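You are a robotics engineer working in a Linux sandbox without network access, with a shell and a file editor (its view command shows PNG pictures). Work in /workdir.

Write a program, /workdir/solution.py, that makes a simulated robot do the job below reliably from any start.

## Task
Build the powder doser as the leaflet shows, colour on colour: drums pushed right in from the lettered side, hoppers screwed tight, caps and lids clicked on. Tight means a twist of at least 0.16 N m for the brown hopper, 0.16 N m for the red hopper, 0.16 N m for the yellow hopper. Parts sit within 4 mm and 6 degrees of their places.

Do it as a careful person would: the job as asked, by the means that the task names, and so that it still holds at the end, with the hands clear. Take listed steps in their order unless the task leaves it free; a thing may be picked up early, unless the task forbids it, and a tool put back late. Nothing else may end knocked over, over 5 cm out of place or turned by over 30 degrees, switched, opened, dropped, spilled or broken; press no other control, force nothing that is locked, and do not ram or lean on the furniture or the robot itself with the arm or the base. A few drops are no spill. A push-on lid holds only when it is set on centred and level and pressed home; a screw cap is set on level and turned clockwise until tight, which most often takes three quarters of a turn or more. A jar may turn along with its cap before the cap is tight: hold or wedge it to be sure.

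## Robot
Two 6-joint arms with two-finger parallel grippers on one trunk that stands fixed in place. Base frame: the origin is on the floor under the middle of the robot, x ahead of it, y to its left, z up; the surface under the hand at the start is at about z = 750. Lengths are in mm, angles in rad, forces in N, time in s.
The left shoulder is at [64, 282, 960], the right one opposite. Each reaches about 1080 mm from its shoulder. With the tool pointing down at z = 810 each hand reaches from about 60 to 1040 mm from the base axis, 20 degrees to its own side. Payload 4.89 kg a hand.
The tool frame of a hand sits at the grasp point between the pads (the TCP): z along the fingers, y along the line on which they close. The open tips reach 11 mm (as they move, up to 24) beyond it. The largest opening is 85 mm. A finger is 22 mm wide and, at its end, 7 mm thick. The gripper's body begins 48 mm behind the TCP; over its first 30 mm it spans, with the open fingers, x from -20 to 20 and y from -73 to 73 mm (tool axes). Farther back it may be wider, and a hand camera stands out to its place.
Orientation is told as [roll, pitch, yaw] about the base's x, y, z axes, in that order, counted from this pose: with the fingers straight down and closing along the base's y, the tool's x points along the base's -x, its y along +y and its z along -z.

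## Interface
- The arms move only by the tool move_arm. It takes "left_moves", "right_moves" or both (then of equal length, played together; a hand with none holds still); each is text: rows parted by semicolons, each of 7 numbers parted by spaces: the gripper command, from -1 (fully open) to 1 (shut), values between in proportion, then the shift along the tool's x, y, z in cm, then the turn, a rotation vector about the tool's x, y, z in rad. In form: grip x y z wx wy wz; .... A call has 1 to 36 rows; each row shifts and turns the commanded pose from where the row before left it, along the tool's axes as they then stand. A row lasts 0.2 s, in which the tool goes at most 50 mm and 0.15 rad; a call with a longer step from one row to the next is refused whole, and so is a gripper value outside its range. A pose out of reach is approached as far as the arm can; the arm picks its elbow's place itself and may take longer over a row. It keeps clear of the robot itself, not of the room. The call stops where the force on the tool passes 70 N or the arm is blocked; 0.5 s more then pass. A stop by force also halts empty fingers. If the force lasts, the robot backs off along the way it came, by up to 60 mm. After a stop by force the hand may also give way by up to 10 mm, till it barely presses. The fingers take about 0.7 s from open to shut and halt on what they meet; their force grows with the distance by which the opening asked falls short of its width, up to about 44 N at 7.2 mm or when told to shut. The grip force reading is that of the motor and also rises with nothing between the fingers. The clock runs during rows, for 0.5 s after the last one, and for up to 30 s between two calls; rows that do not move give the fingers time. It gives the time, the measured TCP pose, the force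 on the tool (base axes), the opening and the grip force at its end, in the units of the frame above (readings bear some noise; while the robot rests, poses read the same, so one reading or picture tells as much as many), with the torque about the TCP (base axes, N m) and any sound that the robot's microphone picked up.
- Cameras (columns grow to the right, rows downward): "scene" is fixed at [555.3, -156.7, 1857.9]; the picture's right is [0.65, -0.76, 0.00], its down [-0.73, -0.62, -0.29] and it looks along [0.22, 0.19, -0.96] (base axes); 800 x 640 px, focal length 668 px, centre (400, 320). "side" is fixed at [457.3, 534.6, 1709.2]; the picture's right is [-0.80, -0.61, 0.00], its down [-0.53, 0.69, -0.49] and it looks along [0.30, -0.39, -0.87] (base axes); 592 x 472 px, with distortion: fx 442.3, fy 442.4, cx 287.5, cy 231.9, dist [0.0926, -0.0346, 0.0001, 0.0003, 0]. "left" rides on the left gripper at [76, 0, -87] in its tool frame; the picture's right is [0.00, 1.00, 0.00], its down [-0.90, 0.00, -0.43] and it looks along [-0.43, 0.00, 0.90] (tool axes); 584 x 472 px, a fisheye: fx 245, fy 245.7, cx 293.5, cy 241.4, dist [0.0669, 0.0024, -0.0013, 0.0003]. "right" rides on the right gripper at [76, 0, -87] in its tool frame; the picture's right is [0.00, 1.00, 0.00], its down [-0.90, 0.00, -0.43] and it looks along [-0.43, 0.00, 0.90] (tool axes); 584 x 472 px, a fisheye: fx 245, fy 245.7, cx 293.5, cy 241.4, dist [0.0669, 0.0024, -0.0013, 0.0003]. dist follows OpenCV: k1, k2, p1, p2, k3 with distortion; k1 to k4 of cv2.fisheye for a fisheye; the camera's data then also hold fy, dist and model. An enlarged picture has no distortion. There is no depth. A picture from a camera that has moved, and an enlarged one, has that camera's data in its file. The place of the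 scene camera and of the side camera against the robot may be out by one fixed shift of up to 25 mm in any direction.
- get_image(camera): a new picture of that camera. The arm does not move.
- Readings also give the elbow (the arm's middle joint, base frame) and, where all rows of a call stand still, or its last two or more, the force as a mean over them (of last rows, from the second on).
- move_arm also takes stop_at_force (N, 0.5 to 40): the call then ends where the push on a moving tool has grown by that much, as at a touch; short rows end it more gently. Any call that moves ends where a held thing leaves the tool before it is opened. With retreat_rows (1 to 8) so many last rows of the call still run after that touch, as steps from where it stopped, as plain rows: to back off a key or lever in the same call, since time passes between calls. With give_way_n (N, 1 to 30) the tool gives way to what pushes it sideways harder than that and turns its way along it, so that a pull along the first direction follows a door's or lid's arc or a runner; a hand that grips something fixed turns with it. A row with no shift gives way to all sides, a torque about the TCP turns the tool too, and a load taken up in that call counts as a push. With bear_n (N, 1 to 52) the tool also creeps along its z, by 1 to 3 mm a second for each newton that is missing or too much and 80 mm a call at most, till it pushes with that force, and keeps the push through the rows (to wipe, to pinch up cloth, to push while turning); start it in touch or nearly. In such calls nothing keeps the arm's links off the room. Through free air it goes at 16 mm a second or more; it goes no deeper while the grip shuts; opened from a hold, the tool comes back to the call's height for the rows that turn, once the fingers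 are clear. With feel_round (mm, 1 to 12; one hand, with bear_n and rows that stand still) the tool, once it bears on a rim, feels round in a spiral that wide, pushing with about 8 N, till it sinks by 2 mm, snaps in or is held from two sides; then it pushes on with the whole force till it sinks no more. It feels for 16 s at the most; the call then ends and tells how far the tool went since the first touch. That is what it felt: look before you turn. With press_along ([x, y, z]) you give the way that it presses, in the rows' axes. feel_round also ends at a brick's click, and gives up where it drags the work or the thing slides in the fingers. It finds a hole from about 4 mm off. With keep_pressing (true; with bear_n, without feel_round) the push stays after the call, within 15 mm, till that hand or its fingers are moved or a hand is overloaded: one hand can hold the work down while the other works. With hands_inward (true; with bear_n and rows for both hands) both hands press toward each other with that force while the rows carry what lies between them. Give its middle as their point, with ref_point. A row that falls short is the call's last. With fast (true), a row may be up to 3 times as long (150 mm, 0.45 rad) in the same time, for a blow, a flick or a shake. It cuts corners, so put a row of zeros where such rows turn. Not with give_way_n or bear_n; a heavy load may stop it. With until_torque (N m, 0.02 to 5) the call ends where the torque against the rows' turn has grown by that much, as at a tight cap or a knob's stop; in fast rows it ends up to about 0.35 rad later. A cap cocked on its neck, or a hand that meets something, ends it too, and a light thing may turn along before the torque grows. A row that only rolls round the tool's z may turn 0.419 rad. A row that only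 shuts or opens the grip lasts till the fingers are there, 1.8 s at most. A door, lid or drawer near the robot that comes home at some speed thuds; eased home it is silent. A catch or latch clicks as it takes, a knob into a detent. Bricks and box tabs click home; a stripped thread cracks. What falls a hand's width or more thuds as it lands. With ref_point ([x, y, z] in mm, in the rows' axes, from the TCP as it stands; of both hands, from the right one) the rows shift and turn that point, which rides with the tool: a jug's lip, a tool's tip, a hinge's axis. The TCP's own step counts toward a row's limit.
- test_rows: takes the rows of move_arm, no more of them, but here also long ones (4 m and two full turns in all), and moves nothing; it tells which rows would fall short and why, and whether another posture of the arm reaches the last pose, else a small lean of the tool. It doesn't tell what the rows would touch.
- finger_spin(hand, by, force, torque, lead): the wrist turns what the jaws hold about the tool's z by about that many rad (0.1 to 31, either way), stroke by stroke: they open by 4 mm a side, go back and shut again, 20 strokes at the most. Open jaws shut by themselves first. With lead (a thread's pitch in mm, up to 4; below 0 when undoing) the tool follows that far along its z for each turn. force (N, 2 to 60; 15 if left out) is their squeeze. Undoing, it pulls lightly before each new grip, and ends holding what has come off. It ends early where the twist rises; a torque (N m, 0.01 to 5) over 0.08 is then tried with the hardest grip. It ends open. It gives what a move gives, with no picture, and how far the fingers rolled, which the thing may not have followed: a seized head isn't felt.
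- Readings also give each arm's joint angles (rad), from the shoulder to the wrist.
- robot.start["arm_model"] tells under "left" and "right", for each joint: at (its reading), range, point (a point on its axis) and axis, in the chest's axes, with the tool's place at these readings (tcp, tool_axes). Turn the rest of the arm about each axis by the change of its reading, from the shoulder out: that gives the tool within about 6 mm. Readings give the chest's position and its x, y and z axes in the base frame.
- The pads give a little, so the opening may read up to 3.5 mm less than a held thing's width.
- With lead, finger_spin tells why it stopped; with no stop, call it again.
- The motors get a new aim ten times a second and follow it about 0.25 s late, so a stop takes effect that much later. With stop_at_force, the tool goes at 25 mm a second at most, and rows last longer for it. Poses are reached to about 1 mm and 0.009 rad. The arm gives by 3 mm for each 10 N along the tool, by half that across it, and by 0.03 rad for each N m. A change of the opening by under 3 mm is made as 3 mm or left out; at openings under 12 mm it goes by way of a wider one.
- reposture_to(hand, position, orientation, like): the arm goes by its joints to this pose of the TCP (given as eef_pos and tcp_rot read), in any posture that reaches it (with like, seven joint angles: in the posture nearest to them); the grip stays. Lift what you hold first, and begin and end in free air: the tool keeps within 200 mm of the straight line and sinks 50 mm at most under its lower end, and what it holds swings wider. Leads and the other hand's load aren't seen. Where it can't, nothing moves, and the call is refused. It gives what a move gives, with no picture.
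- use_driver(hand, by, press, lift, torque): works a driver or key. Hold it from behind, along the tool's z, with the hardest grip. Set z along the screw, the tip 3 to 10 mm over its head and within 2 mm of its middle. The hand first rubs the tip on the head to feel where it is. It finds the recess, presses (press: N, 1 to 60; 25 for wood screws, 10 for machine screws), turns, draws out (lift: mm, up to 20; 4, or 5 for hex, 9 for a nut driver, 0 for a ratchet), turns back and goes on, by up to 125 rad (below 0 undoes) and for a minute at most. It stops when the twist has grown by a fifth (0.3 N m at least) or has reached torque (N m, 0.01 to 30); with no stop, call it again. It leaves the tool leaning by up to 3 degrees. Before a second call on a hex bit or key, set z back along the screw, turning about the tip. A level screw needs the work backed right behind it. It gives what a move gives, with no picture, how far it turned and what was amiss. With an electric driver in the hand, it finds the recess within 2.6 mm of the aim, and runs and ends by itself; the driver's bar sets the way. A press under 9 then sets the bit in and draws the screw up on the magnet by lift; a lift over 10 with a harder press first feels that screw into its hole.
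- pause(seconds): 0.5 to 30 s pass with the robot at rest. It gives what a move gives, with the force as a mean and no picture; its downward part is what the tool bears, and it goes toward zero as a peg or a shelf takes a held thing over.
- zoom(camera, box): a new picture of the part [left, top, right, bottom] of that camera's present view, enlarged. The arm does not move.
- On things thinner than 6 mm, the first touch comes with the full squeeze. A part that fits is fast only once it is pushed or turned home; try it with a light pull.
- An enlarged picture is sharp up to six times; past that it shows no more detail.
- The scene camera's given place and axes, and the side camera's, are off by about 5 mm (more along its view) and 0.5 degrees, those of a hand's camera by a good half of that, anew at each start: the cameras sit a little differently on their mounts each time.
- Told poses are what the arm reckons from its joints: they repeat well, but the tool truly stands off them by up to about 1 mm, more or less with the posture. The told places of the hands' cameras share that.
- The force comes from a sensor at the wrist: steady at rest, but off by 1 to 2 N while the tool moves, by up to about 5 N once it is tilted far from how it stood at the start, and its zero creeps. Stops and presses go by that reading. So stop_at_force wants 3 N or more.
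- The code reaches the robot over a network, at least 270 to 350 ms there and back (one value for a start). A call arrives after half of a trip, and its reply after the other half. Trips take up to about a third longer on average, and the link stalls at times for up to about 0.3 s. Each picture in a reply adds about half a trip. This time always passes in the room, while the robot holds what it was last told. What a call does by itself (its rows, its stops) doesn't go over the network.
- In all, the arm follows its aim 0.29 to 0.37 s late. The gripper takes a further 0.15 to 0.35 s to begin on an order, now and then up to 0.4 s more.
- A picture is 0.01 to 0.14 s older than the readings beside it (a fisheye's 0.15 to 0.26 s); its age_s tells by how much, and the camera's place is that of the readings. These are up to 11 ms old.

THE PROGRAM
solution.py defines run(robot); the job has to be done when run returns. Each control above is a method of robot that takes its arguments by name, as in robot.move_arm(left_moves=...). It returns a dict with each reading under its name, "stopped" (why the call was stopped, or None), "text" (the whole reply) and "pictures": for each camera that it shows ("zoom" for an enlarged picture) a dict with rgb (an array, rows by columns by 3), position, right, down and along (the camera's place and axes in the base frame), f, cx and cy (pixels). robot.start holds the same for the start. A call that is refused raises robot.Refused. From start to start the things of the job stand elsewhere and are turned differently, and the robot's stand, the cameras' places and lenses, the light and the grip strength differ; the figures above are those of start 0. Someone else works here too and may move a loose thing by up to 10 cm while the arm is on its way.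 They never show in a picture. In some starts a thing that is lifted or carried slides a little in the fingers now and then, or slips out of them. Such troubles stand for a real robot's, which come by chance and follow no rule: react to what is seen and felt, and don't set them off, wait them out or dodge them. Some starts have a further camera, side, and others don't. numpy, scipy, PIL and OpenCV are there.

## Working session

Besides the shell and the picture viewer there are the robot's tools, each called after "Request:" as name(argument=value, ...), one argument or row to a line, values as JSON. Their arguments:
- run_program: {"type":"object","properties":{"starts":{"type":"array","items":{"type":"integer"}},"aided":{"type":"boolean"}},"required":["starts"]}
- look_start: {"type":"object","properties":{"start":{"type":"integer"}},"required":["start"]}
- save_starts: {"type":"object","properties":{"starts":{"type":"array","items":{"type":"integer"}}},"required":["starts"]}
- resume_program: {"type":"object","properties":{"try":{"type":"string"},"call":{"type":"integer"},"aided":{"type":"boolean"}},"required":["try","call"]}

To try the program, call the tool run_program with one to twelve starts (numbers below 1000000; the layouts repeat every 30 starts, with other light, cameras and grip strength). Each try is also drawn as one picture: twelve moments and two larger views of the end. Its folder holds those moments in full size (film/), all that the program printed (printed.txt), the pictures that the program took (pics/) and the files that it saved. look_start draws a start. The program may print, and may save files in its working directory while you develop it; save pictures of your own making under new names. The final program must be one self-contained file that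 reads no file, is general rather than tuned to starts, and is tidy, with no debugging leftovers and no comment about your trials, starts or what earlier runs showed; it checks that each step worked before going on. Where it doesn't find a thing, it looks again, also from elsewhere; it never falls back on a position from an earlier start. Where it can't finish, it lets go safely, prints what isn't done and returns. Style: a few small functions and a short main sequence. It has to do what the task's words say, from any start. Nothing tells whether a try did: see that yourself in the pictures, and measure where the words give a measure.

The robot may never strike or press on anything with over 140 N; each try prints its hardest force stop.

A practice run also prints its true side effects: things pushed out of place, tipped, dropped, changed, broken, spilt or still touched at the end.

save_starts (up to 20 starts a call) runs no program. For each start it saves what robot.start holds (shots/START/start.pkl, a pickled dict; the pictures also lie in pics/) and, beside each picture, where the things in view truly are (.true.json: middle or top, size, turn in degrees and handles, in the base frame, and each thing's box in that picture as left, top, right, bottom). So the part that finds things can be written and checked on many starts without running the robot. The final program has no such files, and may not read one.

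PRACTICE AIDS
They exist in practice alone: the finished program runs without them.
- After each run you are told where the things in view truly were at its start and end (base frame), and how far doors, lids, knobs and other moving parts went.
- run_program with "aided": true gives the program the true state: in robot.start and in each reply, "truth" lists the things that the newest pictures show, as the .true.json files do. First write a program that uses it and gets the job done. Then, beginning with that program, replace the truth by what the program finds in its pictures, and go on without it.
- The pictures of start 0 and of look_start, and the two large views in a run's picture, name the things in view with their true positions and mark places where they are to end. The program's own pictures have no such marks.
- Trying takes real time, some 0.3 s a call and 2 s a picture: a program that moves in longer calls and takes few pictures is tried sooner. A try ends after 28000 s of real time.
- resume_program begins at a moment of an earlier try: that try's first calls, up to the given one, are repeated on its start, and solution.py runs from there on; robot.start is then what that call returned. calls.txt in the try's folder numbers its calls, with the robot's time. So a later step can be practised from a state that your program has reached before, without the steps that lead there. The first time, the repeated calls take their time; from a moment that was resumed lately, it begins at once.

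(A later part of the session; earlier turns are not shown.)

```bash
cd /workdir; cat dev/src/55_bench.py dev/src/60_handling.py
```

```text
# ---------------------------------------------------------------- getting about

CLEAR = 50.0  # how far the hand stands off before and after a touch
WORST = 25.0


class Bench:
    """The table with the kit on it, and the two arms that work there."""

    def __init__(self, robot):
        self.arms = left, right = Arm(robot, "left"), Arm(robot, "right")
        left.other, right.other = right, left
        self.parts, self.refusal = kit(), robot.Refused
        self.plinth, self.bridge = (part for part in self.parts if part.kind in (PLINTH, BRIDGE))
        self.ground, self.bare = np.full(Relief.SHAPE, TABLE, np.float32), np.zeros(Relief.SHAPE, bool)
        self.area = np.array([(420.0, -660.0), (1160.0, 660.0)])  # where on the table parts may lie
        self.origin = None  # where the plinth was first seen
        self.shunned = []  # tool poses at which the hand met something
        self.troubles = 0  # mishaps since the hands were last free
        self.refusals = 0  # times that no safe way was found since a part was last done

    def others(self, *parts):
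        return [part for part in self.parts if part.pose is not None and part not in parts]

    def heights(self, *without):
        """The heights of the parts that lie about or are built in."""
        hulls = [part.hull for part in self.others(*without, *(arm.load for arm in self.arms))]
        return Relief.of(np.vstack([np.zeros(3), *hulls]))

    def relief(self, *without):
        """The heights of everything; while they leave no way, thin streaks are taken for false matches."""
        ground = cv2.morphologyEx(self.ground, cv2.MORPH_OPEN, np.ones((7, 7))) if self.refusals else self.ground
        return Relief(np.maximum(ground, self.heights(*without).heights))

    def arm_near(self, point):
        return self.arms[int(point[1] < 0)]

    def guests(self, part):
        return [guest for guest in self.parts if guest.host is part and guest.built]

    def put(self, part, T):
        """Notes a part's pose; what is built on it goes along."""
        for guest in self.guests(part):
            self.put(guest, T @ inv(part.pose) @ guest.pose)
        part.pose = T

    def easiest(self, cost):
        """The index of the least cost.  Where that stays too high, a tighter way is tried, by touch."""
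        if np.min(cost) > WORST * (1 + (self.refusals > 1)):
            self.refusals += 1
            raise Mishap("there is no safe way to get at it")
        return np.unravel_index(np.argmin(cost), np.shape(cost))


def links_depth(posture, relief):
    return relief.depth(posture.links - posture.radii[:, None] * Z, 40)


def effort(bench, arm, tools, widths, relief, clear=CLEAR):
    """How unwelcome it is to bring the hand to each of these poses and away again (inf: impossible)."""
    efforts, steep = np.full(tools.shape[:-2], np.inf), lean(tools) < 1.15
    tools, widths = tools[steep], np.broadcast_to(widths, steep.shape)[steep]
    postures = arm.posture(np.array([tools, tools @ shift(z=-clear), shift(z=0.8 * clear) @ tools]))
    cost = (postures.strain + np.maximum(links_depth(postures, relief), 0) / 5).max(0)
    cost += lean(tools) ** 2 + (np.maximum(-arm.side * tools[:, 1, 3], 0) / 250) ** 2
    for shunned in bench.shunned:
        cost += 2.0 * (norm((tools - shunned)[:, :3] @ [[60, 0], [0, 0], [0, 60], [1, 1]], axis=(1, 2)) < 40)
    cost[cost > 8] = np.inf
    for width in np.unique(widths):
        points = np.vstack([hand_points(float(width)), hand_points(float(width))[::3] - 30 * Z])
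        open_ = np.flatnonzero(np.isfinite(cost) & (widths == width))
        for batch in np.array_split(open_, len(open_) // 150 + 1):
            cost[batch] += relief.risk(apply(tools[batch], points))
    efforts[steep] = cost
    return efforts


def route_cost(arm, route, points, relief):
    way = [arm.between(a, b, spaced(0, 1, 30 / max(stride(a, b), 1))) for a, b in zip(route, route[1:])]
    weights = np.concatenate([np.full(len(w), stride(a, b) / len(w)) for w, a, b in zip(way, route, route[1:])])
    way = np.vstack(way)
    posture, swept = arm.posture(way), apply(way, points)
    depths = relief.depth(swept, 20) + 20, 10 * (relief.depth(swept, 4) + 3), 5 * links_depth(posture, relief)
    return weights @ (1 + np.minimum(posture.strain, 1000) + np.maximum(depths, 0).sum(0) / 2)


def travel(bench, arm, goal):
    """Takes the hand and its load to a goal, over and round what stands in the way."""
    if not arm.other.staying and stride(arm.other.pose, arm.other.rest) > 30 and goal is not arm.rest:
        travel(bench, arm.other, arm.other.rest)
    relief, points = bench.relief(), hand_points(float(round(max(arm.gap, arm.opening))))[::2]
    if arm.load:
        load = apply(inv(arm.grip), arm.load.solid.hull[::7])
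        points = np.vstack([points, load, load + 35 * Z] if arm.load.doubted else [points, load])
    ends = arm.pose, goal
    routes = [[arm.pose, *(shift(min(near - T[0, 3], 0), 0, max(high - T[2, 3], 0)) @ T for T in ends), goal]
              for near, high in product((2000, 860, 740, 600), (0, 900, 950, 1000, 1060, 1130))]
    route = min(routes, key=lambda route: route_cost(arm, route, points, relief))
    corners = [T for T, after in zip(route[1:], route[2:]) if min(stride(T, after), stride(T, arm.pose)) > 1]
    arm.go(*corners, goal, step=20 if any(part.doubted and part.built for part in bench.parts) else 45)


# ---------------------------------------------------------------- finding the parts

AIMS = np.array([aimed(yaw, *tilt) for yaw in around(12)
                 for tilt in [(0, 0), *product((0.3, 0.6, 0.85), (-1.4, -0.7, 0, 0.7, 1.4))]])
SURE, FAIR, POOR = 0.52, 0.42, 0.33  # degrees of trust
# Stations of the hand (x, y, z, forward lean): over the whole table, and close together before its tall back row.
OVERVIEW = [(x, y, 1050, forward) for row, (x, forward) in enumerate(((560, 0), (690, 0), (800, 0.15), (900, 0.45)))
            for y in (525, 375, 225, 75)[::(-1) ** row]]
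SKYLINE = [(x, y - stagger, z, forward) for y in range(525, 100, -100)
           for x, stagger, z, forward in ((830, 0, 1100, 0.4), (900, 50, 1050, 0.45), (800, 50, 1050, 0.3))]


def window(arm, half, up):
    """Two points that span a square window of the hand camera's view."""
    return apply(arm.pose @ arm.camera.mount, 100 * np.array([(half, half - up, 1), (-half, -half - up, 1)]))


def facing(arm, aims, point, distance, ahead):
    """Tool poses that have a point in the camera's sight; `ahead` moves it toward the fingers' line."""
    mount = arm.camera.mount
    return pose(point) @ aims @ pose(-mount[:3, 3] - distance * unit(mount[:3, 2] + ahead * Z))


def withdraw(bench):
    for arm in bench.arms:
        arm.opening = WIDEST
        travel(bench, arm, arm.rest)
    return True


def tour(bench, stations, offset=0.0):
    """Pictures from these stations, each arm taking its own side of the table."""
    views = []
    withdraw(bench)
    for arm, (x, y, z, forward) in product(bench.arms, stations):
        tilt = np.array([forward, arm.side * max(y - 225, 0) / 1200])
        travel(bench, arm, shift(x - offset, arm.side * (y - offset), z) @ aimed(0, norm(tilt), heading(tilt)))
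        views.append(arm.picture(window(arm, 0.58, 0.16), 0))
    return views


def adjust_camera(bench, arm, views):
    """Calibrates an arm's camera on the plinth."""
    plinth = bench.plinth
    views = [v for v in views if v.camera is arm.camera and v.sees(plinth.hull).mean() > 0.3]
    for yaw in (0, 1.4, 0.7, -0.7, -1.4):
        aims = np.array([aimed(yaw, tilt, -0.4 * arm.side) for tilt in np.arange(0.35 * (abs(yaw) == 0.7), 1, 0.1)])
        tools = facing(arm, aims, plinth.middle + 60 * arm.side * Y, 240, 1)
        tool = tools[np.argmin(np.maximum(arm.posture(tools).strain, 0.6))]
        travel(bench, arm, tool)
        views.append(arm.picture(window(arm, 0.42, 0.2), 0))
    plinth.pose = calibrate(arm.camera, plinth.solid, plinth.pose, views)
    arm.go(shift(z=100) @ arm.pose, arm.rest)


def unexplained(bench, part, T):
    """Whether a sighting of a part lies clear of the other parts."""
    hull, middle = apply(T, part.solid.hull), apply(T, part.solid.middle)
    buried = bench.heights(part).grown(4)[Relief.cells(hull)] > hull[:, 2] - 1
    return buried.mean() < 0.2 and all(norm(other.middle - middle) > 20 for other in bench.others(part))


def survey(bench):
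    """Finds all parts, and charts what else stands on the table."""
    for offset in (0, 40):
        views = tour(bench, OVERVIEW, offset)
        for arm in bench.arms:
            arm.camera.balance([view for view in views if view.camera is arm.camera])
        found = sightings(PLINTH, bench.plinth.paint, views, bench.area, 1)
        if found and found[0][0] > 0.2:
            break
    else:
        raise Mishap("the plinth is not to be seen")
    bench.plinth.pose = found[0][1]
    bench.origin = bench.plinth.middle
    bench.area[0, 0] = max(bench.area[0, 0], bench.origin[0] - 345)
    for arm in bench.arms:
        adjust_camera(bench, arm, views)
    views = [view.behind([]) for view in views]
    for kind in (BRIDGE, POST, CUP, HOUSING, HOPPER, LID, DRUM, CAP):
        for paint in dict.fromkeys(part.paint for part in bench.parts if part.kind is kind):
            alike = sorted((p for p in bench.parts if (p.kind, p.paint) == (kind, paint)), key=lambda p: p.station)
            found = sightings(kind, paint, views, bench.area, len(alike), partial(unexplained, bench, alike[0]))
            for part, T in zip(alike, sorted((T for _, T in found[:len(alike)]), key=lambda T: T[1, 3])):
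                part.pose = T
    views = [view.behind([]) for view in views]
    bench.ground, bench.bare = chart(views, tour(bench, SKYLINE), bench.others())
    return True


def look(bench, arm, point, radius, earlier):
    """A picture of a ball of space, from a side that the earlier ones have not shown."""
    relief, distance = bench.relief(), 170 + 0.9 * radius
    tools = facing(arm, AIMS, point, distance, 0.3)
    rays = unit((tools @ arm.camera.mount)[:, :3, 3] - point)
    sight = point + rays[:, None] * np.linspace(min(radius, 60), distance, 20)[:, None]
    cost = effort(bench, arm, tools, WIDEST, relief, 10) + 4 * (angle_between(rays, Z) - 0.55) ** 2
    cost += np.clip(relief.depth(sight, 4) / 10, 0, 3) + 0.1 * abs(arm.posture(tools).roll - arm.posture(arm.pose).roll)
    cost += sum(3 * np.exp(-(angle_between(rays, view.eye - point) / 0.6) ** 2) for view in earlier)
    arm.opening = WIDEST
    travel(bench, arm, tools[bench.easiest(cost)])
    return arm.picture(point + radius * Solid.OUTLOOKS)


def screened(bench, part, view):
    """The view, knowing of the other parts that may hide some of this one."""
    sight = np.linspace(part.middle, view.eye, 12)
    return view.behind([(other.solid, other.pose) for other in bench.others(part)
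                        if norm(sight - other.middle, axis=1).min() < other.solid.radius + part.solid.radius])


def refit(bench, part, views):
    """Corrects the pose of a part that has stayed where it was; false if the views do not bear that out."""
    guess = levelled(part.pose, part.solid.middle) if part.home else part.pose
    if part.built and len(support(part.solid, guess, views)) < 70:
        return True
    swayed = [shift(x) @ guess for x in (-3.5, 3.5) if part.built and part.host]
    resting = springs((0.1, 0.1, 10), (300, 300, 1 + part.built * (part.solid.radius / 40) ** 4))
    T, _ = best_fit(part.solid, [guess, *swayed], views, reaches=(4, 2.5, 1.5, 1, 0.7), stiffness=resting)
    part.doubted = trust(part, T, views) < POOR or stride(T, guess) > 12
    if not part.doubted:
        part.pose = T
    return not part.doubted


def glance(bench, arm, part, spot):
    """Takes a last look at a part round one spot of it, from where the hand stands."""
    hull = part.hull[norm(part.hull - spot, axis=1) < 110]
    if not refit(bench, part, [screened(bench, part, arm.picture(hull))]):
        raise Mishap(f"the {part} is not where it was")


def bore_contrast(T, views):
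    """How much a housing's bore, if it were there, stands out from the face round it; nan if that face is unseen."""
    y, z = grid(range(-16, 17, 2), range(-14, 15, 2)).T
    points = apply(T, np.c_[np.full(len(y), -21.8), y, z + 17])
    terms, found = np.c_[np.hypot(y, z) < 10.5, y ** 0, y, z, y * y, z * z, y * z], []
    for view in views:
        seen = view.sees(points)
        if seen.mean() > 0.8 and angle_between(points.mean(0) - view.eye, T[:3, 0]) < 1.45:
            shades = np.log(view.colours(points).sum(1) + 0.05)
            found.append(np.linalg.lstsq(terms[seen], shades[seen], rcond=None)[0][0])
    return abs(np.mean(found)) if found else np.nan


def likeliest_twin(bench, part, T, views):
    """The twin of a pose that the views speak for, and whether they tell it from the others."""
    if part.kind is not HOUSING:
        rivals = [T @ twin for twin in part.kind.twins if norm(rotvec(twin)) > 0.8]
        merits = [merit(part.solid, part.paint, U, views) for U in [T] + rivals]
        return T, merits[0] > 1.03 * max(merits[1:], default=0)
    twins = sorted((T @ twin for twin in part.kind.twins), key=lambda U: stride(U, part.pose))
    if bench.guests(part):
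        return twins[0], True
    contrasts = np.nan_to_num([bore_contrast(U, views) for U in twins], nan=0.09)
    return twins[contrasts.argmax()], contrasts.max() > 0.12 or np.sort(contrasts)[-2] < 0.06


def examine(bench, part):
    """Looks closely at the place where a part is thought to be; gives the trust in the best pose there, and that."""
    arm, views = bench.arm_near(part.middle), []
    while len(views) < 4:
        views.append(look(bench, arm, part.middle, part.solid.radius + part.built * part.kind.proud, views))
        if len(views) < 2:
            continue
        if part.built and part.host:
            refit(bench, part.host, [screened(bench, part.host, view) for view in views])
        seen = [screened(bench, part, view) for view in views]
        T, _ = best_fit(part.solid, [part.pose, *part.berths], seen)
        if part.built and trust(part, T, seen) > SURE and (part.done or part.kind is not HOUSING):
            break
        _, T = (polish if part.built else reconsider)(part.kind, part.paint, T, seen)
        T, plain = likeliest_twin(bench, part, T, seen)
        if trust(part, T, seen) < POOR or plain:
            break
    return trust(part, T, seen), T


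def search(bench, part):
    """Places where a missing part may be: first round where it was, then all over the table."""
    find = partial(sightings, part.kind, part.paint, plausible=partial(unexplained, bench, part))
    if part.pose is not None:
        point, views = np.r_[part.middle[:2], PLAN_HEIGHT], []
        for _ in range(4):
            views.append(look(bench, bench.arm_near(point), point, 140 + part.solid.radius / 3, views))
        yield find(views, np.clip(point[:2] + [[-145], [145]], *bench.area), 2)
    yield find(tour(bench, OVERVIEW, 40), bench.area, 3)


def hunt(bench, part, score, best):
    """Looks for a place that suits a part better than the best so far; gives the trust in the winner, and that."""
    before = part.pose
    for places in search(bench, part):
        for guess in [T for rating, T in places[:3] if rating > 0.1]:
            part.pose = guess
            try:
                rival, T = examine(bench, part)
            finally:
                part.pose = before
            if rival > max(score, FAIR):
                score, best = rival, T
            if score > SURE:
                break
        if score > (SURE if part.doubted or part.tries < TRIES else FAIR):
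            break
    return score, best


def locate(bench, part):
    """Finds out just where a part is."""
    score, T = (0, None) if part.pose is None else examine(bench, part)
    if score < (FAIR if part.built else SURE):
        score, T = hunt(bench, part, score, T)
    part.doubted = score < POOR
    if part.doubted:
        raise Mishap(f"the {part} is not to be seen")
    if part.host and part.built and not part.at(T).entered:
        if bench.guests(part):
            part.doubted = True
            raise Mishap(f"the {part} has come loose under other parts")
        part.built = part.done = False
    bench.put(part, T)
    if not (part.built and part.host):
        under = Relief.of(part.hull).grown(8) > 0
        bench.ground[under] = np.minimum(bench.ground[under], max(part.hull[:, 2].min(), TABLE))
    return True


def relocate(bench, part):
    """Finds a part anew, beginning with the plinth and going up through its hosts."""
    if part.host:
        relocate(bench, part.host)
    locate(bench, part)


# ---------------------------------------------------------------- choosing grips

REGRASP = 2.5


def stance_efforts(kind, grips, widths):
    """The effort of holding a part by each grip (columns) while it lies on a bare table in each stance (rows)."""
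    tools = kind.stances[:, None, None] @ np.array(kind.spins)[:, None] @ grips
    low = np.zeros(tools.shape[:-2])
    for width in np.unique(widths):
        corners = np.vstack([grid(*box.T) for box in swept_boxes(width)])
        for stance, row in zip(tools, low):
            row[:, widths == width] = (stance[:, widths == width, 2] @ np.c_[corners, np.ones(len(corners))].T).min(-1)
    return np.where((low > 1) & (lean(tools) < 1), lean(tools) ** 2 + 0.6 * (low < 2.4), np.inf).min(1)


def seat_efforts(bench, arm, part, grips, widths):
    """The effort of seating a part, for each of its seatings (rows) and each grip (columns)."""
    tools = part.goal(part.kind.proud) @ part.kind.seatings[:, None] @ grips
    cost = effort(bench, arm, tools, widths, bench.relief(part))
    if part.kind is DRUM:
        wrists = tools[..., :3, 3] - 200 * tools[..., :3, 2]
        cost += (np.maximum(arm.side * (bench.bridge.middle[1] - wrists[..., 1]) - 20, 0) / 15) ** 2
        cost[1:] += 12 if part.tries == TRIES else 1.5  # pocket up, unless that has led to trouble
    return cost


def pick_efforts(bench, arm, part):
    grips, widths, drawbacks = part.kind.grips
    tools = part.pose @ np.array(part.kind.spins)[:, None] @ grips
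    return effort(bench, arm, tools, widths, bench.relief(part)) + drawbacks


def plan(bench, part):
    """The first grip on the cheapest way to a part's seat; the costs of going on, by stance and by next grip."""
    (grips, widths, drawbacks), landings = part.kind.grips, part.kind.landings
    seats = np.array([seat_efforts(bench, arm, part, grips, widths).min(0) for arm in bench.arms])
    stances = stance_efforts(part.kind, grips, widths)
    detours, tipping = np.inf, landings != np.arange(len(landings))
    for _ in range(3):
        sequels = drawbacks + np.minimum(seats.min(0), detours)
        onward = REGRASP + tipping + (stances + sequels).min(1)[landings]
        detours = (stances + onward[:, None]).min(0)
    picks = np.array([pick_efforts(bench, arm, part) for arm in bench.arms])
    return bench.easiest(picks + np.minimum(seats, detours)[:, None]), onward, sequels


def regrip_efforts(bench, kind, stance, places, sequels):
    """How much harder than from the best of them it is to go on with a part from each of these places."""
    (grips, widths, _), relief = kind.grips, bench.relief()
    best = np.argsort(stance_efforts(kind, grips, widths)[stance] + sequels)[:16]
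    holds = np.array(kind.spins)[:, None] @ grips[best]
    tools = places[:, None] @ holds[lean(places[0] @ holds).argmin(0), range(len(best))]
    cost = np.min([effort(bench, arm, tools, widths[best], relief) + sequels[best] for arm in bench.arms], (0, 2))
    return np.clip(np.minimum(cost, 99) - min(cost.min(), 99), 0, 6)


# ---------------------------------------------------------------- picking and placing

SLIDES = np.array([*(shift(x) for x in (0, 5, -5, 10, -10)), *(shift(z=z) for z in (-5, 5, 10, 15, 20, 26, 32)),
                   *(shift(z=14) @ turn(Y, a) @ shift(z=-14) for a in (0.15, -0.15, 0.3, -0.3, 0.5, -0.5))])
HOPS = np.array([[(0, 0), (1.5, 0), (-1.5, 0)], [(0, 0), (0, 1.5), (0, -1.5)], [(2, 2), (-2, 0), (1, -2)]])


def reach_for(bench, arm, part, grip, opening, clear=CLEAR):
    """Brings the fingers to a pose in a part's frame, after a last look at the part."""
    arm.opening = min(opening, WIDEST)
    travel(bench, arm, part.pose @ grip @ shift(z=-clear))
    glance(bench, arm, part, (part.pose @ grip)[:3, 3])
    tool = part.pose @ grip
    arm.settle(tool @ shift(z=5 - clear))
    if arm.feel(tool, 5, step=4):
        bench.shunned.append(tool)
        raise Mishap(f"the fingers met something on their way to the {part}")
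    arm.settle(tool)


def clasp(arm, part, width):
    arm.jaws(0)
    if not -3 < arm.gap - width < 1.5:
        raise Mishap(f"the fingers missed the {part} and shut to {arm.gap:.0f} mm")


def weigh_up(arm, view):
    """Measures how the load sits between the fingers; marks it as doubted if the picture leaves that open."""
    part, T, tied = arm.load, arm.load.pose, springs((0.1, 3, 0.1), (30, 1, 30), arm.pose[:3, :3])
    for _ in range(2):
        T, share = best_fit(part.solid, arm.pose @ SLIDES @ inv(arm.pose) @ T, [view], stiffness=tied)
        if share > 0.6:
            break
    clear = share > 0.45 - 0.06 * min(part.misgivings, 2)
    if clear:
        part.pose, arm.grip = T, inv(T) @ arm.pose
    part.doubted = not clear or abs(arm.gap - arm.width) > 3


def vouch(arm, view):
    """Goes on only with a load whose place between the fingers is known."""
    weigh_up(arm, view)
    if arm.load.doubted:
        arm.load.misgivings += 1
        raise Mishap(f"the {arm.load} has shifted in the fingers")


def lift(bench, arm):
    """Raises the load: out of its seat if it sticks there, or else edging away from what may overhang it."""
    part = arm.load
    if part.engaged:
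        move = pose((part.kind.lead + 6 - part.errors()[0]) * part.way_out)
    else:
        relief, hull = bench.relief(), part.hull[::3]
        moves = np.array([shift(z=14), *(shift(20 * np.cos(a), 20 * np.sin(a), 14) for a in around(8))])
        points = np.vstack([hull, apply(arm.pose, hand_points(arm.width))])
        crowding = (relief.grown(20)[Relief.cells(apply(moves, hull))] > hull[:, 2].max()).mean(1)
        risk = relief.risk(apply(moves, points)) + relief.risk(apply((moves + np.eye(4)) / 2, points + 2 * Z))
        strain = np.minimum(arm.posture(shift(z=28) @ moves @ arm.pose).strain, 10)
        move = moves[np.argmin(risk + strain + 10 * crowding + 0.3 * moves[:, :2, 3].any(1))]
    arm.go(move @ arm.pose, step=8)
    arm.go(shift(z=28) @ arm.pose, step=15)


def pick(bench, part, side, spin, index):
    """Takes a part up by one of its grips; gives the arm that holds it."""
    arm, (grips, widths, _) = bench.arms[side], part.kind.grips
    grip, width = part.kind.spins[spin] @ grips[index], float(widths[index])
    reach_for(bench, arm, part, grip, width + SLACK)
    clasp(arm, part, width)
    arm.load, arm.grip, arm.width, part.built = part, grip, width, False
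    taken = arm.pose
    lift(bench, arm)
    vouch(arm, arm.picture(part.hull))
    if apply(inv(arm.grip) - inv(grip), part.solid.middle)[2] > 12:
        arm.feel(taken, 4, step=3)
        let_go(arm)
        raise Mishap(f"the {part} was sliding out of the fingers")
    return arm


def let_go(arm):
    """Opens the fingers a little and draws them back."""
    arm.load, arm.staying = None, False
    arm.jaws(max(arm.gap + SLACK * (arm.opening < arm.gap - 1), arm.opening))
    arm.move(arm.pose @ shift(z=-CLEAR), step=20)


def free_spots(bench, part):
    """The best few places on bare table in front of the plinth."""
    free = bench.bare & (bench.heights(part).grown(4) == 0)
    room = cv2.distanceTransform(free.astype(np.uint8), cv2.DIST_L2, 5) * Relief.CELL
    offsets = grid(range(-280, -110, 20), range(-200, 201, 25))
    spots = np.c_[bench.plinth.middle[:2] + offsets, np.full(len(offsets), TABLE)]
    cost = np.maximum(100 - room[Relief.cells(spots)], 0) + 0.1 * norm(spots[:, :2] - (600, 0), axis=1)
    return spots[np.argsort(cost)[:12:3]]


def set_down(bench, arm, stance=None, sequels=None):
    """Sets the load down on a free spot: in a given stance or the easiest, or failing that just as it is held."""
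    part, kind, relief = arm.load, arm.load.kind, bench.relief()
    stance = stance_efforts(kind, arm.grip[None], np.array([arm.width])).argmin() if stance is None else stance
    spins = kind.stances[stance] @ kind.spins
    attitudes = spins[lean(spins @ arm.grip).argmin()], kind.grounded(part.pose)
    places = np.array([pose(spot) @ T @ U for U, spot, T in product(attitudes, free_spots(bench, part), ROUND)])
    cost = effort(bench, arm, places @ arm.grip, arm.width, relief) + np.repeat([0, 10], len(places) // 2)
    cost += np.maximum(relief.depth(apply(places, part.solid.hull[::3]), 10) - 1, 0)
    cost += (norm(rotvec(inv(part.pose) @ places), axis=1) * part.solid.radius / 250) ** 2
    if sequels is not None:
        cost[:len(cost) // 2] += regrip_efforts(bench, kind, stance, places[:len(cost) // 2], sequels)
    tool = places[bench.easiest(cost)] @ arm.grip
    travel(bench, arm, shift(z=50) @ tool)
    if not (arm.feel(shift(z=10) @ tool, 6, step=4) or arm.feel(shift(z=-12) @ tool, 4)):
        bench.shunned.append(tool)
        raise Mishap(f"nothing bears the {part} there")
    let_go(arm)


def fetch(bench, part):
    """Takes a part up in a grip that suits its seat, setting it down and taking it anew where that is needed."""
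    for _ in range(5):
        choice, onward, sequels = plan(bench, part)
        arm = pick(bench, part, *choice)
        held = arm.grip[None], np.array([arm.width])
        detours = stance_efforts(part.kind, *held)[:, 0] + onward
        if seat_efforts(bench, arm, part, *held).min() < min(detours.min(), WORST):
            return arm
        set_down(bench, arm, detours.argmin(), sequels)
        locate(bench, part)
    raise Mishap(f"no grip on the {part} suits its seat")


def steady(bench, worker, tool):
    """Brings one hand near a pose, and has the other hold the far end of the bridge, below the cap there."""
    travel(bench, worker, tool @ shift(z=-CLEAR))
    arm, inward = worker.other, worker.side * QUARTER
    cap = next(part for part in bench.parts if part.kind is CAP and part.station * arm.side > 0)
    cap.pose = pose(cap.pose[:3, 3], bench.bridge.pose[:3, :3])
    worker.staying = True
    try:
        reach_for(bench, arm, cap, shift(z=-13.5) @ aimed(inward, 0.4, inward) @ shift(z=-tip(56)), 72)
    finally:
        worker.staying = False
    arm.staying = True
    clasp(arm, bench.bridge, 56)


def round_seat(part, points):
    return points[norm(points - part.goal()[:3, 3], axis=1) < 75 + part.solid.radius / 2]


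def outlook(bench, arm, tool):
    """A pose near this one from which the camera sees the load's host past the gripper and the load."""
    part, host, relief = arm.load, arm.load.host, bench.relief()
    tools = np.array([pose(offset) @ tool for offset in grid((0, -75, 75, 150), [0], (0, 70))])
    cost = effort(bench, arm, tools, arm.width, relief, 10) + norm((tools - tool)[:, :3, 3], axis=1) / 250
    cost += relief.risk(apply(tools @ inv(arm.grip), part.solid.hull[::5]))
    for k, T in enumerate(tools):
        view = arm.foresee(T)
        edges = apply(host.pose, host.solid.seen_edges(apply(inv(host.pose), view.eye))[0])
        cost[k] += 0.5 / (view.sees(round_seat(part, edges)).mean() + 0.05)
    return tools[np.argmin(cost)]


def line_up(bench, arm, views):
    """Measures the load and its host in one picture, taken from where the hand stands."""
    part, host = arm.load, arm.load.host
    view = arm.picture(np.vstack([part.hull, round_seat(part, host.hull)]))
    vouch(arm, view)
    views.append(screened(bench, host, view))
    if not refit(bench, host, views):
        raise Mishap(f"the {host} is not where it was")


def join(bench, arm):
    """Sets the load into its seat, trying round the measured place until it goes in, and lets go."""
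    part, kind, snaps = arm.load, arm.load.kind, arm.snaps
    spin = kind.seatings[bench.easiest(seat_efforts(bench, arm, part, arm.grip[None], arm.width))[0]]
    across = part.host.pose[:3, [2, 1] if kind is DRUM else [0, 1]]

    def tool(out, hop=(0, 0)):
        high = 1.5 * (kind is DRUM) * Z  # a drum that comes in high lifts its housing, one that comes in low jams
        return pose(across @ hop + high) @ part.goal(out) @ spin @ arm.grip

    def sunk():
        return part.errors()[0] < kind.proud + min(3.0, (kind.lead - kind.proud) / 2)

    first = outlook(bench, arm, tool(kind.lead + 35))
    if kind is DRUM:
        steady(bench, arm, first)
    for hops in HOPS:
        views = []
        travel(bench, arm, first)
        line_up(bench, arm, views)
        if stride(arm.pose, tool(kind.lead + 25)) > 30:
            travel(bench, arm, tool(kind.lead + 25))
        arm.go(tool(kind.lead + 8), step=20)
        line_up(bench, arm, views)
        for hop in hops:
            arm.settle(tool(kind.lead + 3, hop))
            arm.feel(tool(kind.proud - 3 * (kind is not DRUM), hop), 4 if kind is DRUM else 6, step=1.3)
            if not sunk() and kind is not DRUM:
                arm.wriggle(-part.way_out)
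            elif not sunk() and part.errors()[0] < kind.lead - 6:
                arm.feel(tool(kind.proud, hop), 6, step=1.3)
            if sunk() or kind is HOPPER:  # a hopper is judged by sight, as drawing it off may lift its housing
                part.built, part.fast = True, not kind.proud or (kind in (CAP, LID) and arm.snaps > snaps)
                return let_go(arm)
            arm.go(pose(part.way_out * (kind.lead + 4 - part.errors()[0])) @ arm.pose, step=10)
    raise Mishap(f"the {part} does not go in")
```

```bash
cd /workdir; cat dev/src/65_finish.py dev/src/70_task.py dev/src/90_dev.py dev/src/50_map.py
```

```text
# ---------------------------------------------------------------- driving parts home

UPRIGHT_AIMS = np.array([aimed(yaw) for yaw in around(12)])


def press(bench, arm, part):
    """Clicks a cap or a lid on with the shut fingertips."""
    tools = fingertip(UPRIGHT_AIMS, part.middle + (part.solid.high - part.solid.middle + 6) * Z, -Z)
    tool, snaps = tools[bench.easiest(effort(bench, arm, tools, 0, bench.relief(), 18))], arm.snaps
    reach_for(bench, arm, part, inv(part.pose) @ tool, 0, 18)
    start = arm.pose
    if arm.feel(shift(z=-14) @ start, 4):
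        for force in (28, 50):
            if arm.snaps == snaps:
                arm.play([np.eye(4)] * 8, bear_n=force)
    arm.move(shift(z=30) @ arm.pose, step=10)
    part.fast = part.fast or arm.snaps > snaps


def screw(bench, arm, part):
    """Screws a hopper tight while the other hand holds the bridge."""
    tools = pose(apply(part.pose, 58 * Z)) @ UPRIGHT_AIMS @ shift(z=-tip(56))
    tool = tools[bench.easiest(effort(bench, arm, tools, 56, bench.relief(part)))]
    steady(bench, arm, tool)
    reach_for(bench, arm, part, inv(part.pose) @ tool, 67)
    for _ in range(4):
        arm.read(arm.robot.finger_spin(hand=arm.name, by=7, force=30, torque=0.3, lead=3))
        if arm.stopped:
            break
    part.fast, arm.opening = "torque asked" in arm.stopped, arm.gap
    part.sink()
    let_go(arm)


def pinch(bench, arm, part):
    """Slides a drum home by closing the fingers across its knob and the back of its housing."""
    housing, span = part.host, 60.2
    grip = part.seat @ shift(span / 2 - 16, 0, -6) @ aimed(-arm.side * QUARTER) @ shift(z=-tip(span))
    steady(bench, arm, housing.pose @ grip)
    reach_for(bench, arm, housing, shift(x=-max(part.errors()[0] / 2 - 1, 0)) @ grip, WIDEST)
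    arm.go(housing.pose @ grip, step=2)
    for opening in (76, 68, 0):
        arm.jaws(opening)
    part.fast = abs(arm.gap - span) < 2
    part.sink(arm.gap - span)
    let_go(arm)


def poke(bench, arm, part):
    """Pushes a drum home with a fingertip, where its hopper is in the way of a pinch."""
    housing, before = part.host, shift(x=-part.errors()[0] - 8)
    aims = np.array([aimed(yaw, 0.8) for yaw in (0, np.pi)])
    grips = part.seat @ fingertip(aims, -16 * X, X)
    grip = grips[bench.easiest(effort(bench, arm, housing.pose @ before @ grips, 0, bench.relief(part)))]
    steady(bench, arm, housing.pose @ before @ grip)
    reach_for(bench, arm, housing, before @ grip, 0)
    arm.feel(housing.pose @ shift(x=4) @ grip, 4, step=1)
    part.fast = True
    part.sink()
    let_go(arm)


def drive_home(bench, part):
    """Finishes a joint that needs more than setting in."""
    arm = bench.arms[int(part.station < 0)] if part.station else bench.arm_near(part.middle)
    covered = len(bench.guests(part.host)) > 1
    {CAP: press, LID: press, HOPPER: screw, DRUM: poke if covered else pinch}[part.kind](bench, arm, part)


# ---------------------------------------------------------------- making room to work

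FARTHEST_PULL = 46


def drag(bench, part, distance):
    """Pulls the plinth or the bridge toward the robot by a fingertip in its middle hole."""
    tilts, play = ([0], 8) if part.kind is PLINTH else ([0.5, 0.65, 0.8], 3)  # leaning, it would ride up a heavy part
    aims = np.array([aimed(yaw, tilt) for yaw in (0, np.pi) for tilt in tilts])
    grips = fingertip(aims, np.array([-4.5, 0, 9]), -Z)
    above = shift(z=14) @ grips
    side, index = bench.easiest([effort(bench, arm, part.pose @ above, 0, bench.relief()) for arm in bench.arms])
    arm = bench.arms[side]
    reach_for(bench, arm, part, above[index], 0)
    if not arm.feel(part.pose @ grips[index], 5):
        start = arm.pose
        arm.move(shift(x=-distance - play) @ start, step=3, stop_at_force=25)
        bench.put(part, shift(x=min(arm.pose[0, 3] - start[0, 3] + play - 2, 0)) @ part.pose)
        arm.move(shift(x=play) @ arm.pose, step=3)
    arm.go(shift(z=20) @ arm.pose, shift(z=20) @ arm.pose @ shift(z=-CLEAR), step=15)


def clear_way(bench, part, distance):
    """Sets aside the loose parts that lie where the plinth or the bridge is to be pulled."""
    path = Relief.of(np.vstack([part.hull, part.hull - (distance + 4) * X])).grown(4)
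    for other in bench.others(bench.plinth, bench.bridge):
        if other.kind is not POST and path[Relief.cells(other.hull)].any():
            locate(bench, other)
            choice = bench.easiest([pick_efforts(bench, arm, other) for arm in bench.arms])
            set_down(bench, pick(bench, other, *choice))


def strain_at(bench, part, pull):
    """How hard it would be, after such a pull, to take up the bridge or to work on top of the doser."""
    pulled = shift(x=-pull) @ part.pose
    if part.kind is BRIDGE:
        grips, widths, drawbacks = part.kind.grips
        relief = bench.relief(part)
        return min((effort(bench, arm, pulled @ grips, widths, relief) + drawbacks).min() for arm in bench.arms) / 4
    tools = np.array([pulled @ pose((0, y, 285), DOWN) for y in STATIONS.values()])
    left, right = (arm.posture(tools).strain for arm in bench.arms)
    return max(left[0], min(left[1], right[1]), right[2])


def draw_near(bench, part):
    """Pulls the plinth or the bridge within reach; true once no pull is needed or allowed."""
    locate(bench, part)
    nearest = bench.plinth.pose[0, 3] + 110 if part.host else bench.origin[0] - FARTHEST_PULL
    pulls = np.arange(max(part.pose[0, 3] - nearest, 0), -4, -4).clip(0)
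    strains = np.array([strain_at(bench, part, pull) for pull in pulls]).clip(0.5, 9)
    distance = pulls[np.flatnonzero(strains == strains.min())[-1 if strains.min() < 9 else 0]]
    if distance < 5 or strains[-1] < 0.8:
        return True
    clear_way(bench, part, distance)
    drag(bench, part, distance)
    return False


# ---------------------------------------------------------------- the job


def free_hands(bench):
    """Lets go of the bridge and sets down what is held; after a mishap, draws back from whatever was touched."""
    for arm in sorted(bench.arms, key=lambda arm: not arm.staying):
        if arm.load and bench.troubles > 3:
            arm.feel(shift(z=TABLE - arm.pose[2, 3]) @ arm.pose, 5, step=3)
            let_go(arm)
        elif arm.load:
            if arm.load.engaged:
                lift(bench, arm)
            weigh_up(arm, arm.picture(arm.load.hull))
            set_down(bench, arm)
        elif arm.staying or (bench.troubles and stride(arm.pose, arm.rest) > 30):
            let_go(arm)
    bench.troubles = 0


def attempt(bench, step, *arguments):
    """Frees the hands and does a step; true if the step leaves nothing to do."""
    try:
        free_hands(bench)
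        return step(bench, *arguments)
    except (Mishap, bench.refusal, ValueError, IndexError, cv2.error) as mishap:
        print(f"Mishap: {mishap}")
        bench.troubles += 1
        return False


def persist(tries, bench, step, *arguments):
    return any(attempt(bench, step, *arguments) for _ in range(tries))


def make_room(bench):
    for part in (bench.plinth, bench.bridge):
        persist(4, bench, draw_near, part)


def advance(bench, part):
    """Looks at a part and takes it one step nearer its seat; true once it is seen to be home."""
    for other in bench.parts:
        if other.built and other.doubted and (other is part.host or other.kind is CAP):
            relocate(bench, other)
    if not part.host.built:
        return False
    locate(bench, part)
    if part.home:
        return True
    if part.built and part.kind.proud:
        drive_home(bench, part)
    else:
        join(bench, fetch(bench, part))
    return False


def reopen(bench, *kinds):
    """Has all parts of these kinds checked once more."""
    for part in bench.parts:
        part.done = part.done and part.kind not in kinds


def assemble(bench):
    """Works at the first part that is not done, till none is left or one cannot be set in."""
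    while todo := [part for part in bench.parts if not part.done and (part.tries or not part.built)]:
        part = todo[0]
        if not part.tries:
            return
        part.done = attempt(bench, advance, part)
        part.tries -= not part.done
        bench.refusals *= not part.done
        if bench.plinth.doubted and not bench.guests(bench.plinth):
            make_room(bench)
        if bench.troubles and not bench.bridge.built:  # they may have been knocked, and the bridge will cover them
            reopen(bench, CUP, POST)
        if bench.parts[-1].fast and not part.done:  # drums creep out as the doser is shaken
            reopen(bench, DRUM)


def run(robot):
    bench = Bench(robot)
    if persist(2, bench, survey):
        make_room(bench)
        assemble(bench)
    persist(6, bench, withdraw)
    undone = [str(part) for part in bench.parts if not part.finished]
    print("Not done: " + ", ".join(undone) if undone else "The doser is built.")
import sys, time, pickle, traceback
np.set_printoptions(suppress=True, linewidth=200, precision=2)
cv2.setNumThreads(1)
_F = open("log.txt", "w", buffering=1); _P = open("fits.pkl", "wb"); _S = dict(t=0, pic=0, calls=0, truth=[], t0=time.time())
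def LOG(*a): _F.write("%6.0f c%d p%d " % (_S["t"], _S["calls"], _S["pic"]) + " ".join(map(str, a)) + "\n")
def _show(T): return "%s %s" % (T[:3, 3].round(1), np.degrees(Rotation.from_matrix(T[:3, :3]).as_euler("xyz")).round(1))
def _err(part, T=None):
    m = apply(part.pose if T is None else T, part.solid.middle)
    c = [m - t["centre"] for t in _S["truth"] if part.kind.name in t["name"] and (part.paint not in STATIONS or part.paint in t["name"])]
    return "true-err %s" % min(c, key=norm).round(1) if c else ""
def _dump(tag, part, T, views):
    pickle.dump((tag, part.kind.name, part.paint, T, [(v.index, v.camera.fix, v.camera.cast, v.camera.told, v.gap, [([k.name for k in (PLINTH, BRIDGE, POST, CUP, CAP, HOUSING, DRUM, HOPPER, LID) if k.solid is s][0], U) for s, U in v.screens]) for v in views]), _P); _P.flush()
class _Spy:
    def __init__(s, robot): s.r, s.start, s.Refused = robot, robot.start, robot.Refused
    def __getattr__(s, name):
        def call(**k):
            rep = getattr(s.r, name)(**k); _S["calls"] += 1; _S["t"] = rep.get("time_s", _S["t"])
            if name == "zoom": _S["pic"] += 1; _S["truth"] = rep.get("truth", [])
            else:
                odd = [l for l in rep["text"].split("\n") if not l.startswith(("left_", "right_", "time_s", "chest", "stopped", "truth")) and l.strip() and "joints allow" not in l and "stops so far" not in l and "commanded pose now lies" not in l]
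                if (rep["stopped"] and "as was asked" not in rep["stopped"]) or odd: LOG("    ", name, {a: b for a, b in k.items() if "moves" not in a}, rep["stopped"], " | ".join(odd)[:330])
            return rep
        return call
def _wrap(name, after=None, before=None, owner=None):
    f = getattr(owner, name) if owner else globals()[name]
    def g(*a, **k):
        if before: before(*a, **k)
        r = f(*a, **k)
        if after: after(r, *a, **k)
        return r
    g.__name__ = name
    setattr(owner, name, g) if owner else globals().__setitem__(name, g)
def _tag(v, arm, *a): v.index, v.gap = _S["pic"] - 1, arm.gap
_wrap("picture", _tag, owner=Arm)
_wrap("trust", lambda r, p, T, v: _S.update(rate=r, views=v, T=T))
_wrap("best_fit", lambda r, *a, **k: _S.update(best=r))
_wrap("lift", lambda r, b, a: LOG("  lifted", (a.pose - _S["from"])[:3, 3].round(0)), lambda b, a: _S.update({"from": a.pose}))
_wrap("easiest", None, lambda b, c: (sys._getframe(2).f_code.co_name != "look" or np.min(c) > 4) and LOG("  cost", sys._getframe(2).f_code.co_name, "%.1f" % np.min(c)), owner=Bench)
_wrap("examine", lambda r, b, p: (LOG("  examine", p, "r%.2f" % r[0], "n%d" % len(_S["views"]), _show(r[1]), "moved %.1f" % stride(r[1], p.pose), _err(p, r[1])), _dump("examine", p, r[1], _S["views"])))
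_wrap("locate", lambda r, b, p: p.built and p.host and LOG("  seat", p, "out/aside/angle", np.array(p.errors()) * [1, 1, 57.3], "fast", p.fast))
_wrap("refit", lambda r, b, p, v: (LOG("  refit", p, r, "r%.2f n%d" % (_S["rate"], len(support(p.solid, p.pose, v))), "moved", (_S["T"] - _S["old"])[:3, 3].round(1), "%.1f" % np.degrees(norm(rotvec(inv(_S["old"]) @ _S["T"]))), _err(p, _S["T"])), _dump("refit", p, _S["T"], v)), lambda b, p, v: _S.update(old=p.pose, T=p.pose, rate=-1))
_wrap("weigh_up", lambda r, a, v: (LOG("  in hand", a.load, "r%.2f" % _S["best"][1], "DOUBT" * a.load.doubted, "slid", (apply(inv(a.grip), a.load.solid.middle) - apply(inv(_S["old"]), a.load.solid.middle)).round(1), np.degrees(rotvec(inv(a.grip) @ _S["old"])).round(1), _err(a.load)), _dump("hand", a.load, _S["best"][0], [v])), lambda a, v: _S.update(old=a.grip))
_wrap("clasp", lambda r, a, p, w: LOG("  clasp", a.name, p, "gap %.1f/%.1f" % (a.gap, w), "lean %.2f" % lean(a.pose), a.pose[:3, 3].round(1), "F", a.force))
_wrap("feel", lambda r, a, goal, *x, **k: (r or sys._getframe(2).f_code.co_name != "reach_for") and LOG("  feel", sys._getframe(2).f_code.co_name, r, "short", (a.pose - goal)[:3, 3].round(1), "F", a.force, "lean %.2f" % lean(a.pose), np.array(a.load.errors()) * [1, 1, 57.3] if a.load and sys._getframe(2).f_code.co_name == "join" else ""), owner=Arm)
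_wrap("settle", lambda r, a, goal: stride(a.pose, goal) > 1.5 and LOG("  unsettled", sys._getframe(2).f_code.co_name, _show(inv(goal) @ a.pose)), owner=Arm)
_wrap("wriggle", lambda r, a, w: LOG("  wriggle", np.array(a.load.errors()) * [1, 1, 57.3]), owner=Arm)
for _n in ("press", "screw", "pinch", "poke"):
    _wrap(_n, lambda r, b, a, p, n=_n: LOG("  did", n, a.name, p, p.fast, np.array(p.errors()).round(2)))
_wrap("outlook", lambda r, b, a, T: LOG("  outlook", (r - T)[:3, 3], "lean %.2f" % lean(T)))
_wrap("drag", None, lambda b, p, d: LOG("DRAG", p, d))
_wrap("set_down", None, lambda b, a, s=None, q=None: LOG("  set down", a.load, s))
_wrap("sightings", lambda r, k, p, *a, **o: LOG("  sight", k.name, p, " ".join("%.2f@%s" % (x, apply(T, k.solid.middle).round().astype(int)) for x, T in r)))
def _surveyed(r, b):
    LOG("fix", *[_show(a.camera.fix) for a in b.arms]); np.savez_compressed("chart.npz", ground=b.ground, bare=b.bare)
    pickle.dump([(p.kind.name, p.paint, p.pose) for p in b.parts], open("parts.pkl", "wb"))
_wrap("survey", _surveyed)
_attempt = attempt
class _TimeUp(Exception): pass
def attempt(bench, step, *a):
    LOG("STEP", step.__name__, *a[:1], getattr(a[0], "station", "") if a else "", "wall %.0f cpu %.0f" % (time.time() - _S["t0"], time.process_time()))
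    if _S["t"] > 3700 and step is not withdraw: LOG("TIME UP"); return False
    def guarded(*x):
        try: return step(*x)
        except (Mishap, bench.refusal) as e: LOG("MISHAP", e); raise
        except Exception: LOG("BUG", traceback.format_exc()); raise Mishap("bug")
    return _attempt(bench, guarded, *a)
_free_hands = free_hands
def free_hands(bench):
    try: return _free_hands(bench)
    except (Mishap, bench.refusal) as e: LOG("MISHAP freeing", e); raise
    except Exception: LOG("BUG", traceback.format_exc()); raise Mishap("bug")
_run = run
def run(robot):
    _run(_Spy(robot)); import resource; LOG("END wall %.0f cpu %.0f mem %d" % (time.time() - _S["t0"], time.process_time(), resource.getrusage(0).ru_maxrss / 1000))
# ---------------------------------------------------------------- the table


class Relief:
    """A map of heights, and the risk of being at a place near them."""

    CORNER, CELL, SHAPE = np.array([250.0, -850.0]), 2.0, (550, 850)
    # Room kept sideways, room kept above, and the cost of having less.
    MARGINS = ((2, 1.0, 12.0), (4, 2.5, 1.2), (10, 2.5, 0.4), (20, -25.0, 0.4))

    def __init__(self, heights):
        self.heights, self.wider = heights, {}

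    @classmethod
    def cells(cls, points):
        index = np.clip(np.rint((points[..., :2] - cls.CORNER) / cls.CELL), 0, np.subtract(cls.SHAPE, 1)).astype(int)
        return index[..., 0], index[..., 1]

    @classmethod
    def of(cls, points):
        heights = np.zeros(cls.SHAPE, np.float32)
        np.maximum.at(heights, cls.cells(points), points[:, 2])
        return cls(heights)

    def grown(self, radius):
        if radius not in self.wider:
            size = 2 * int(radius / self.CELL) + 1
            shape = cv2.MORPH_ELLIPSE if radius < 12 else cv2.MORPH_RECT
            self.wider[radius] = cv2.dilate(self.heights, cv2.getStructuringElement(shape, (size, size)))
        return self.wider[radius]

    def depth(self, points, radius):
        """How far the deepest of some points lies below the heights within a radius of it."""
        return (self.grown(radius)[self.cells(points)] - points[..., 2]).max(-1)

    def risk(self, points):
        cells, z = self.cells(points), points[..., 2]
        depths = [((self.grown(radius)[cells] - z).max(-1) + room, cost) for radius, room, cost in self.MARGINS]
        return sum(cost * np.clip(depth / 3, 0, 1) for depth, cost in depths) + np.maximum(depths[0][0], 0)


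def blanked(view, parts):
    view = view.behind([])
    view.free = view.free.copy()
    for part in parts:
        if view.sees(part.hull[::9]).any():
            view.blank(part.hull[::3])
    return view


def behind(heights):
    """What may stand unseen behind tall things: they are taken to go on rising."""
    tall = cv2.morphologyEx(np.where(heights > TABLE + 85, heights, 0), cv2.MORPH_CLOSE, np.ones((13, 13)))
    tall = cv2.morphologyEx(tall, cv2.MORPH_OPEN, np.ones((1, 5)))
    for _ in range(50):
        tall[1:] = np.maximum(tall[1:], (tall[:-1] + 2 * Relief.CELL) * (tall[:-1] > 0))
    return np.minimum(tall, TABLE + 280)


def chart(views, skyline, parts):
    """The relief of all but the parts, and where the table top is bare."""
    views, skyline = ([blanked(view, parts) for view in group] for group in (views, skyline))
    bare, board = np.zeros((2, *Relief.SHAPE), np.float32)
    for view in views:
        where = Relief.CORNER, Relief.CELL, Relief.SHAPE, TABLE + 6
        colours = view.level(view.image, *where) / (view.white * view.camera.cast).astype(np.float32)
        free = view.level(cv2.erode(view.free, np.ones((5, 5))), *where)
        bare += free * likeness(colours, "white")
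        board += free * likeness(colours, "beech")
    lead = cv2.GaussianBlur(board - bare, (0, 0), 0.7) + 0.03 * cv2.GaussianBlur(board - bare, (0, 0), 8)
    known = np.vstack([part.hull for part in parts])
    low, tall = stereo(views, known, 2), stereo(views + skyline, known, 5)
    cloud = np.vstack([low[low[:, 2] < TABLE + 58], tall[tall[:, 2] > TABLE + 50]])
    things = cv2.morphologyEx(Relief.of(cloud).heights, cv2.MORPH_CLOSE, np.ones((5, 5)))
    things[things < TABLE + 18] = 0
    things[cv2.boxFilter(np.sign(things), -1, (25, 25), normalize=False) < 20] = 0  # specks are false matches
    heights = np.maximum(np.maximum(things, behind(things)), TABLE + 10 * (lead > 0)).astype(np.float32)
    return heights, (lead < -0.3) & (heights == TABLE)
```

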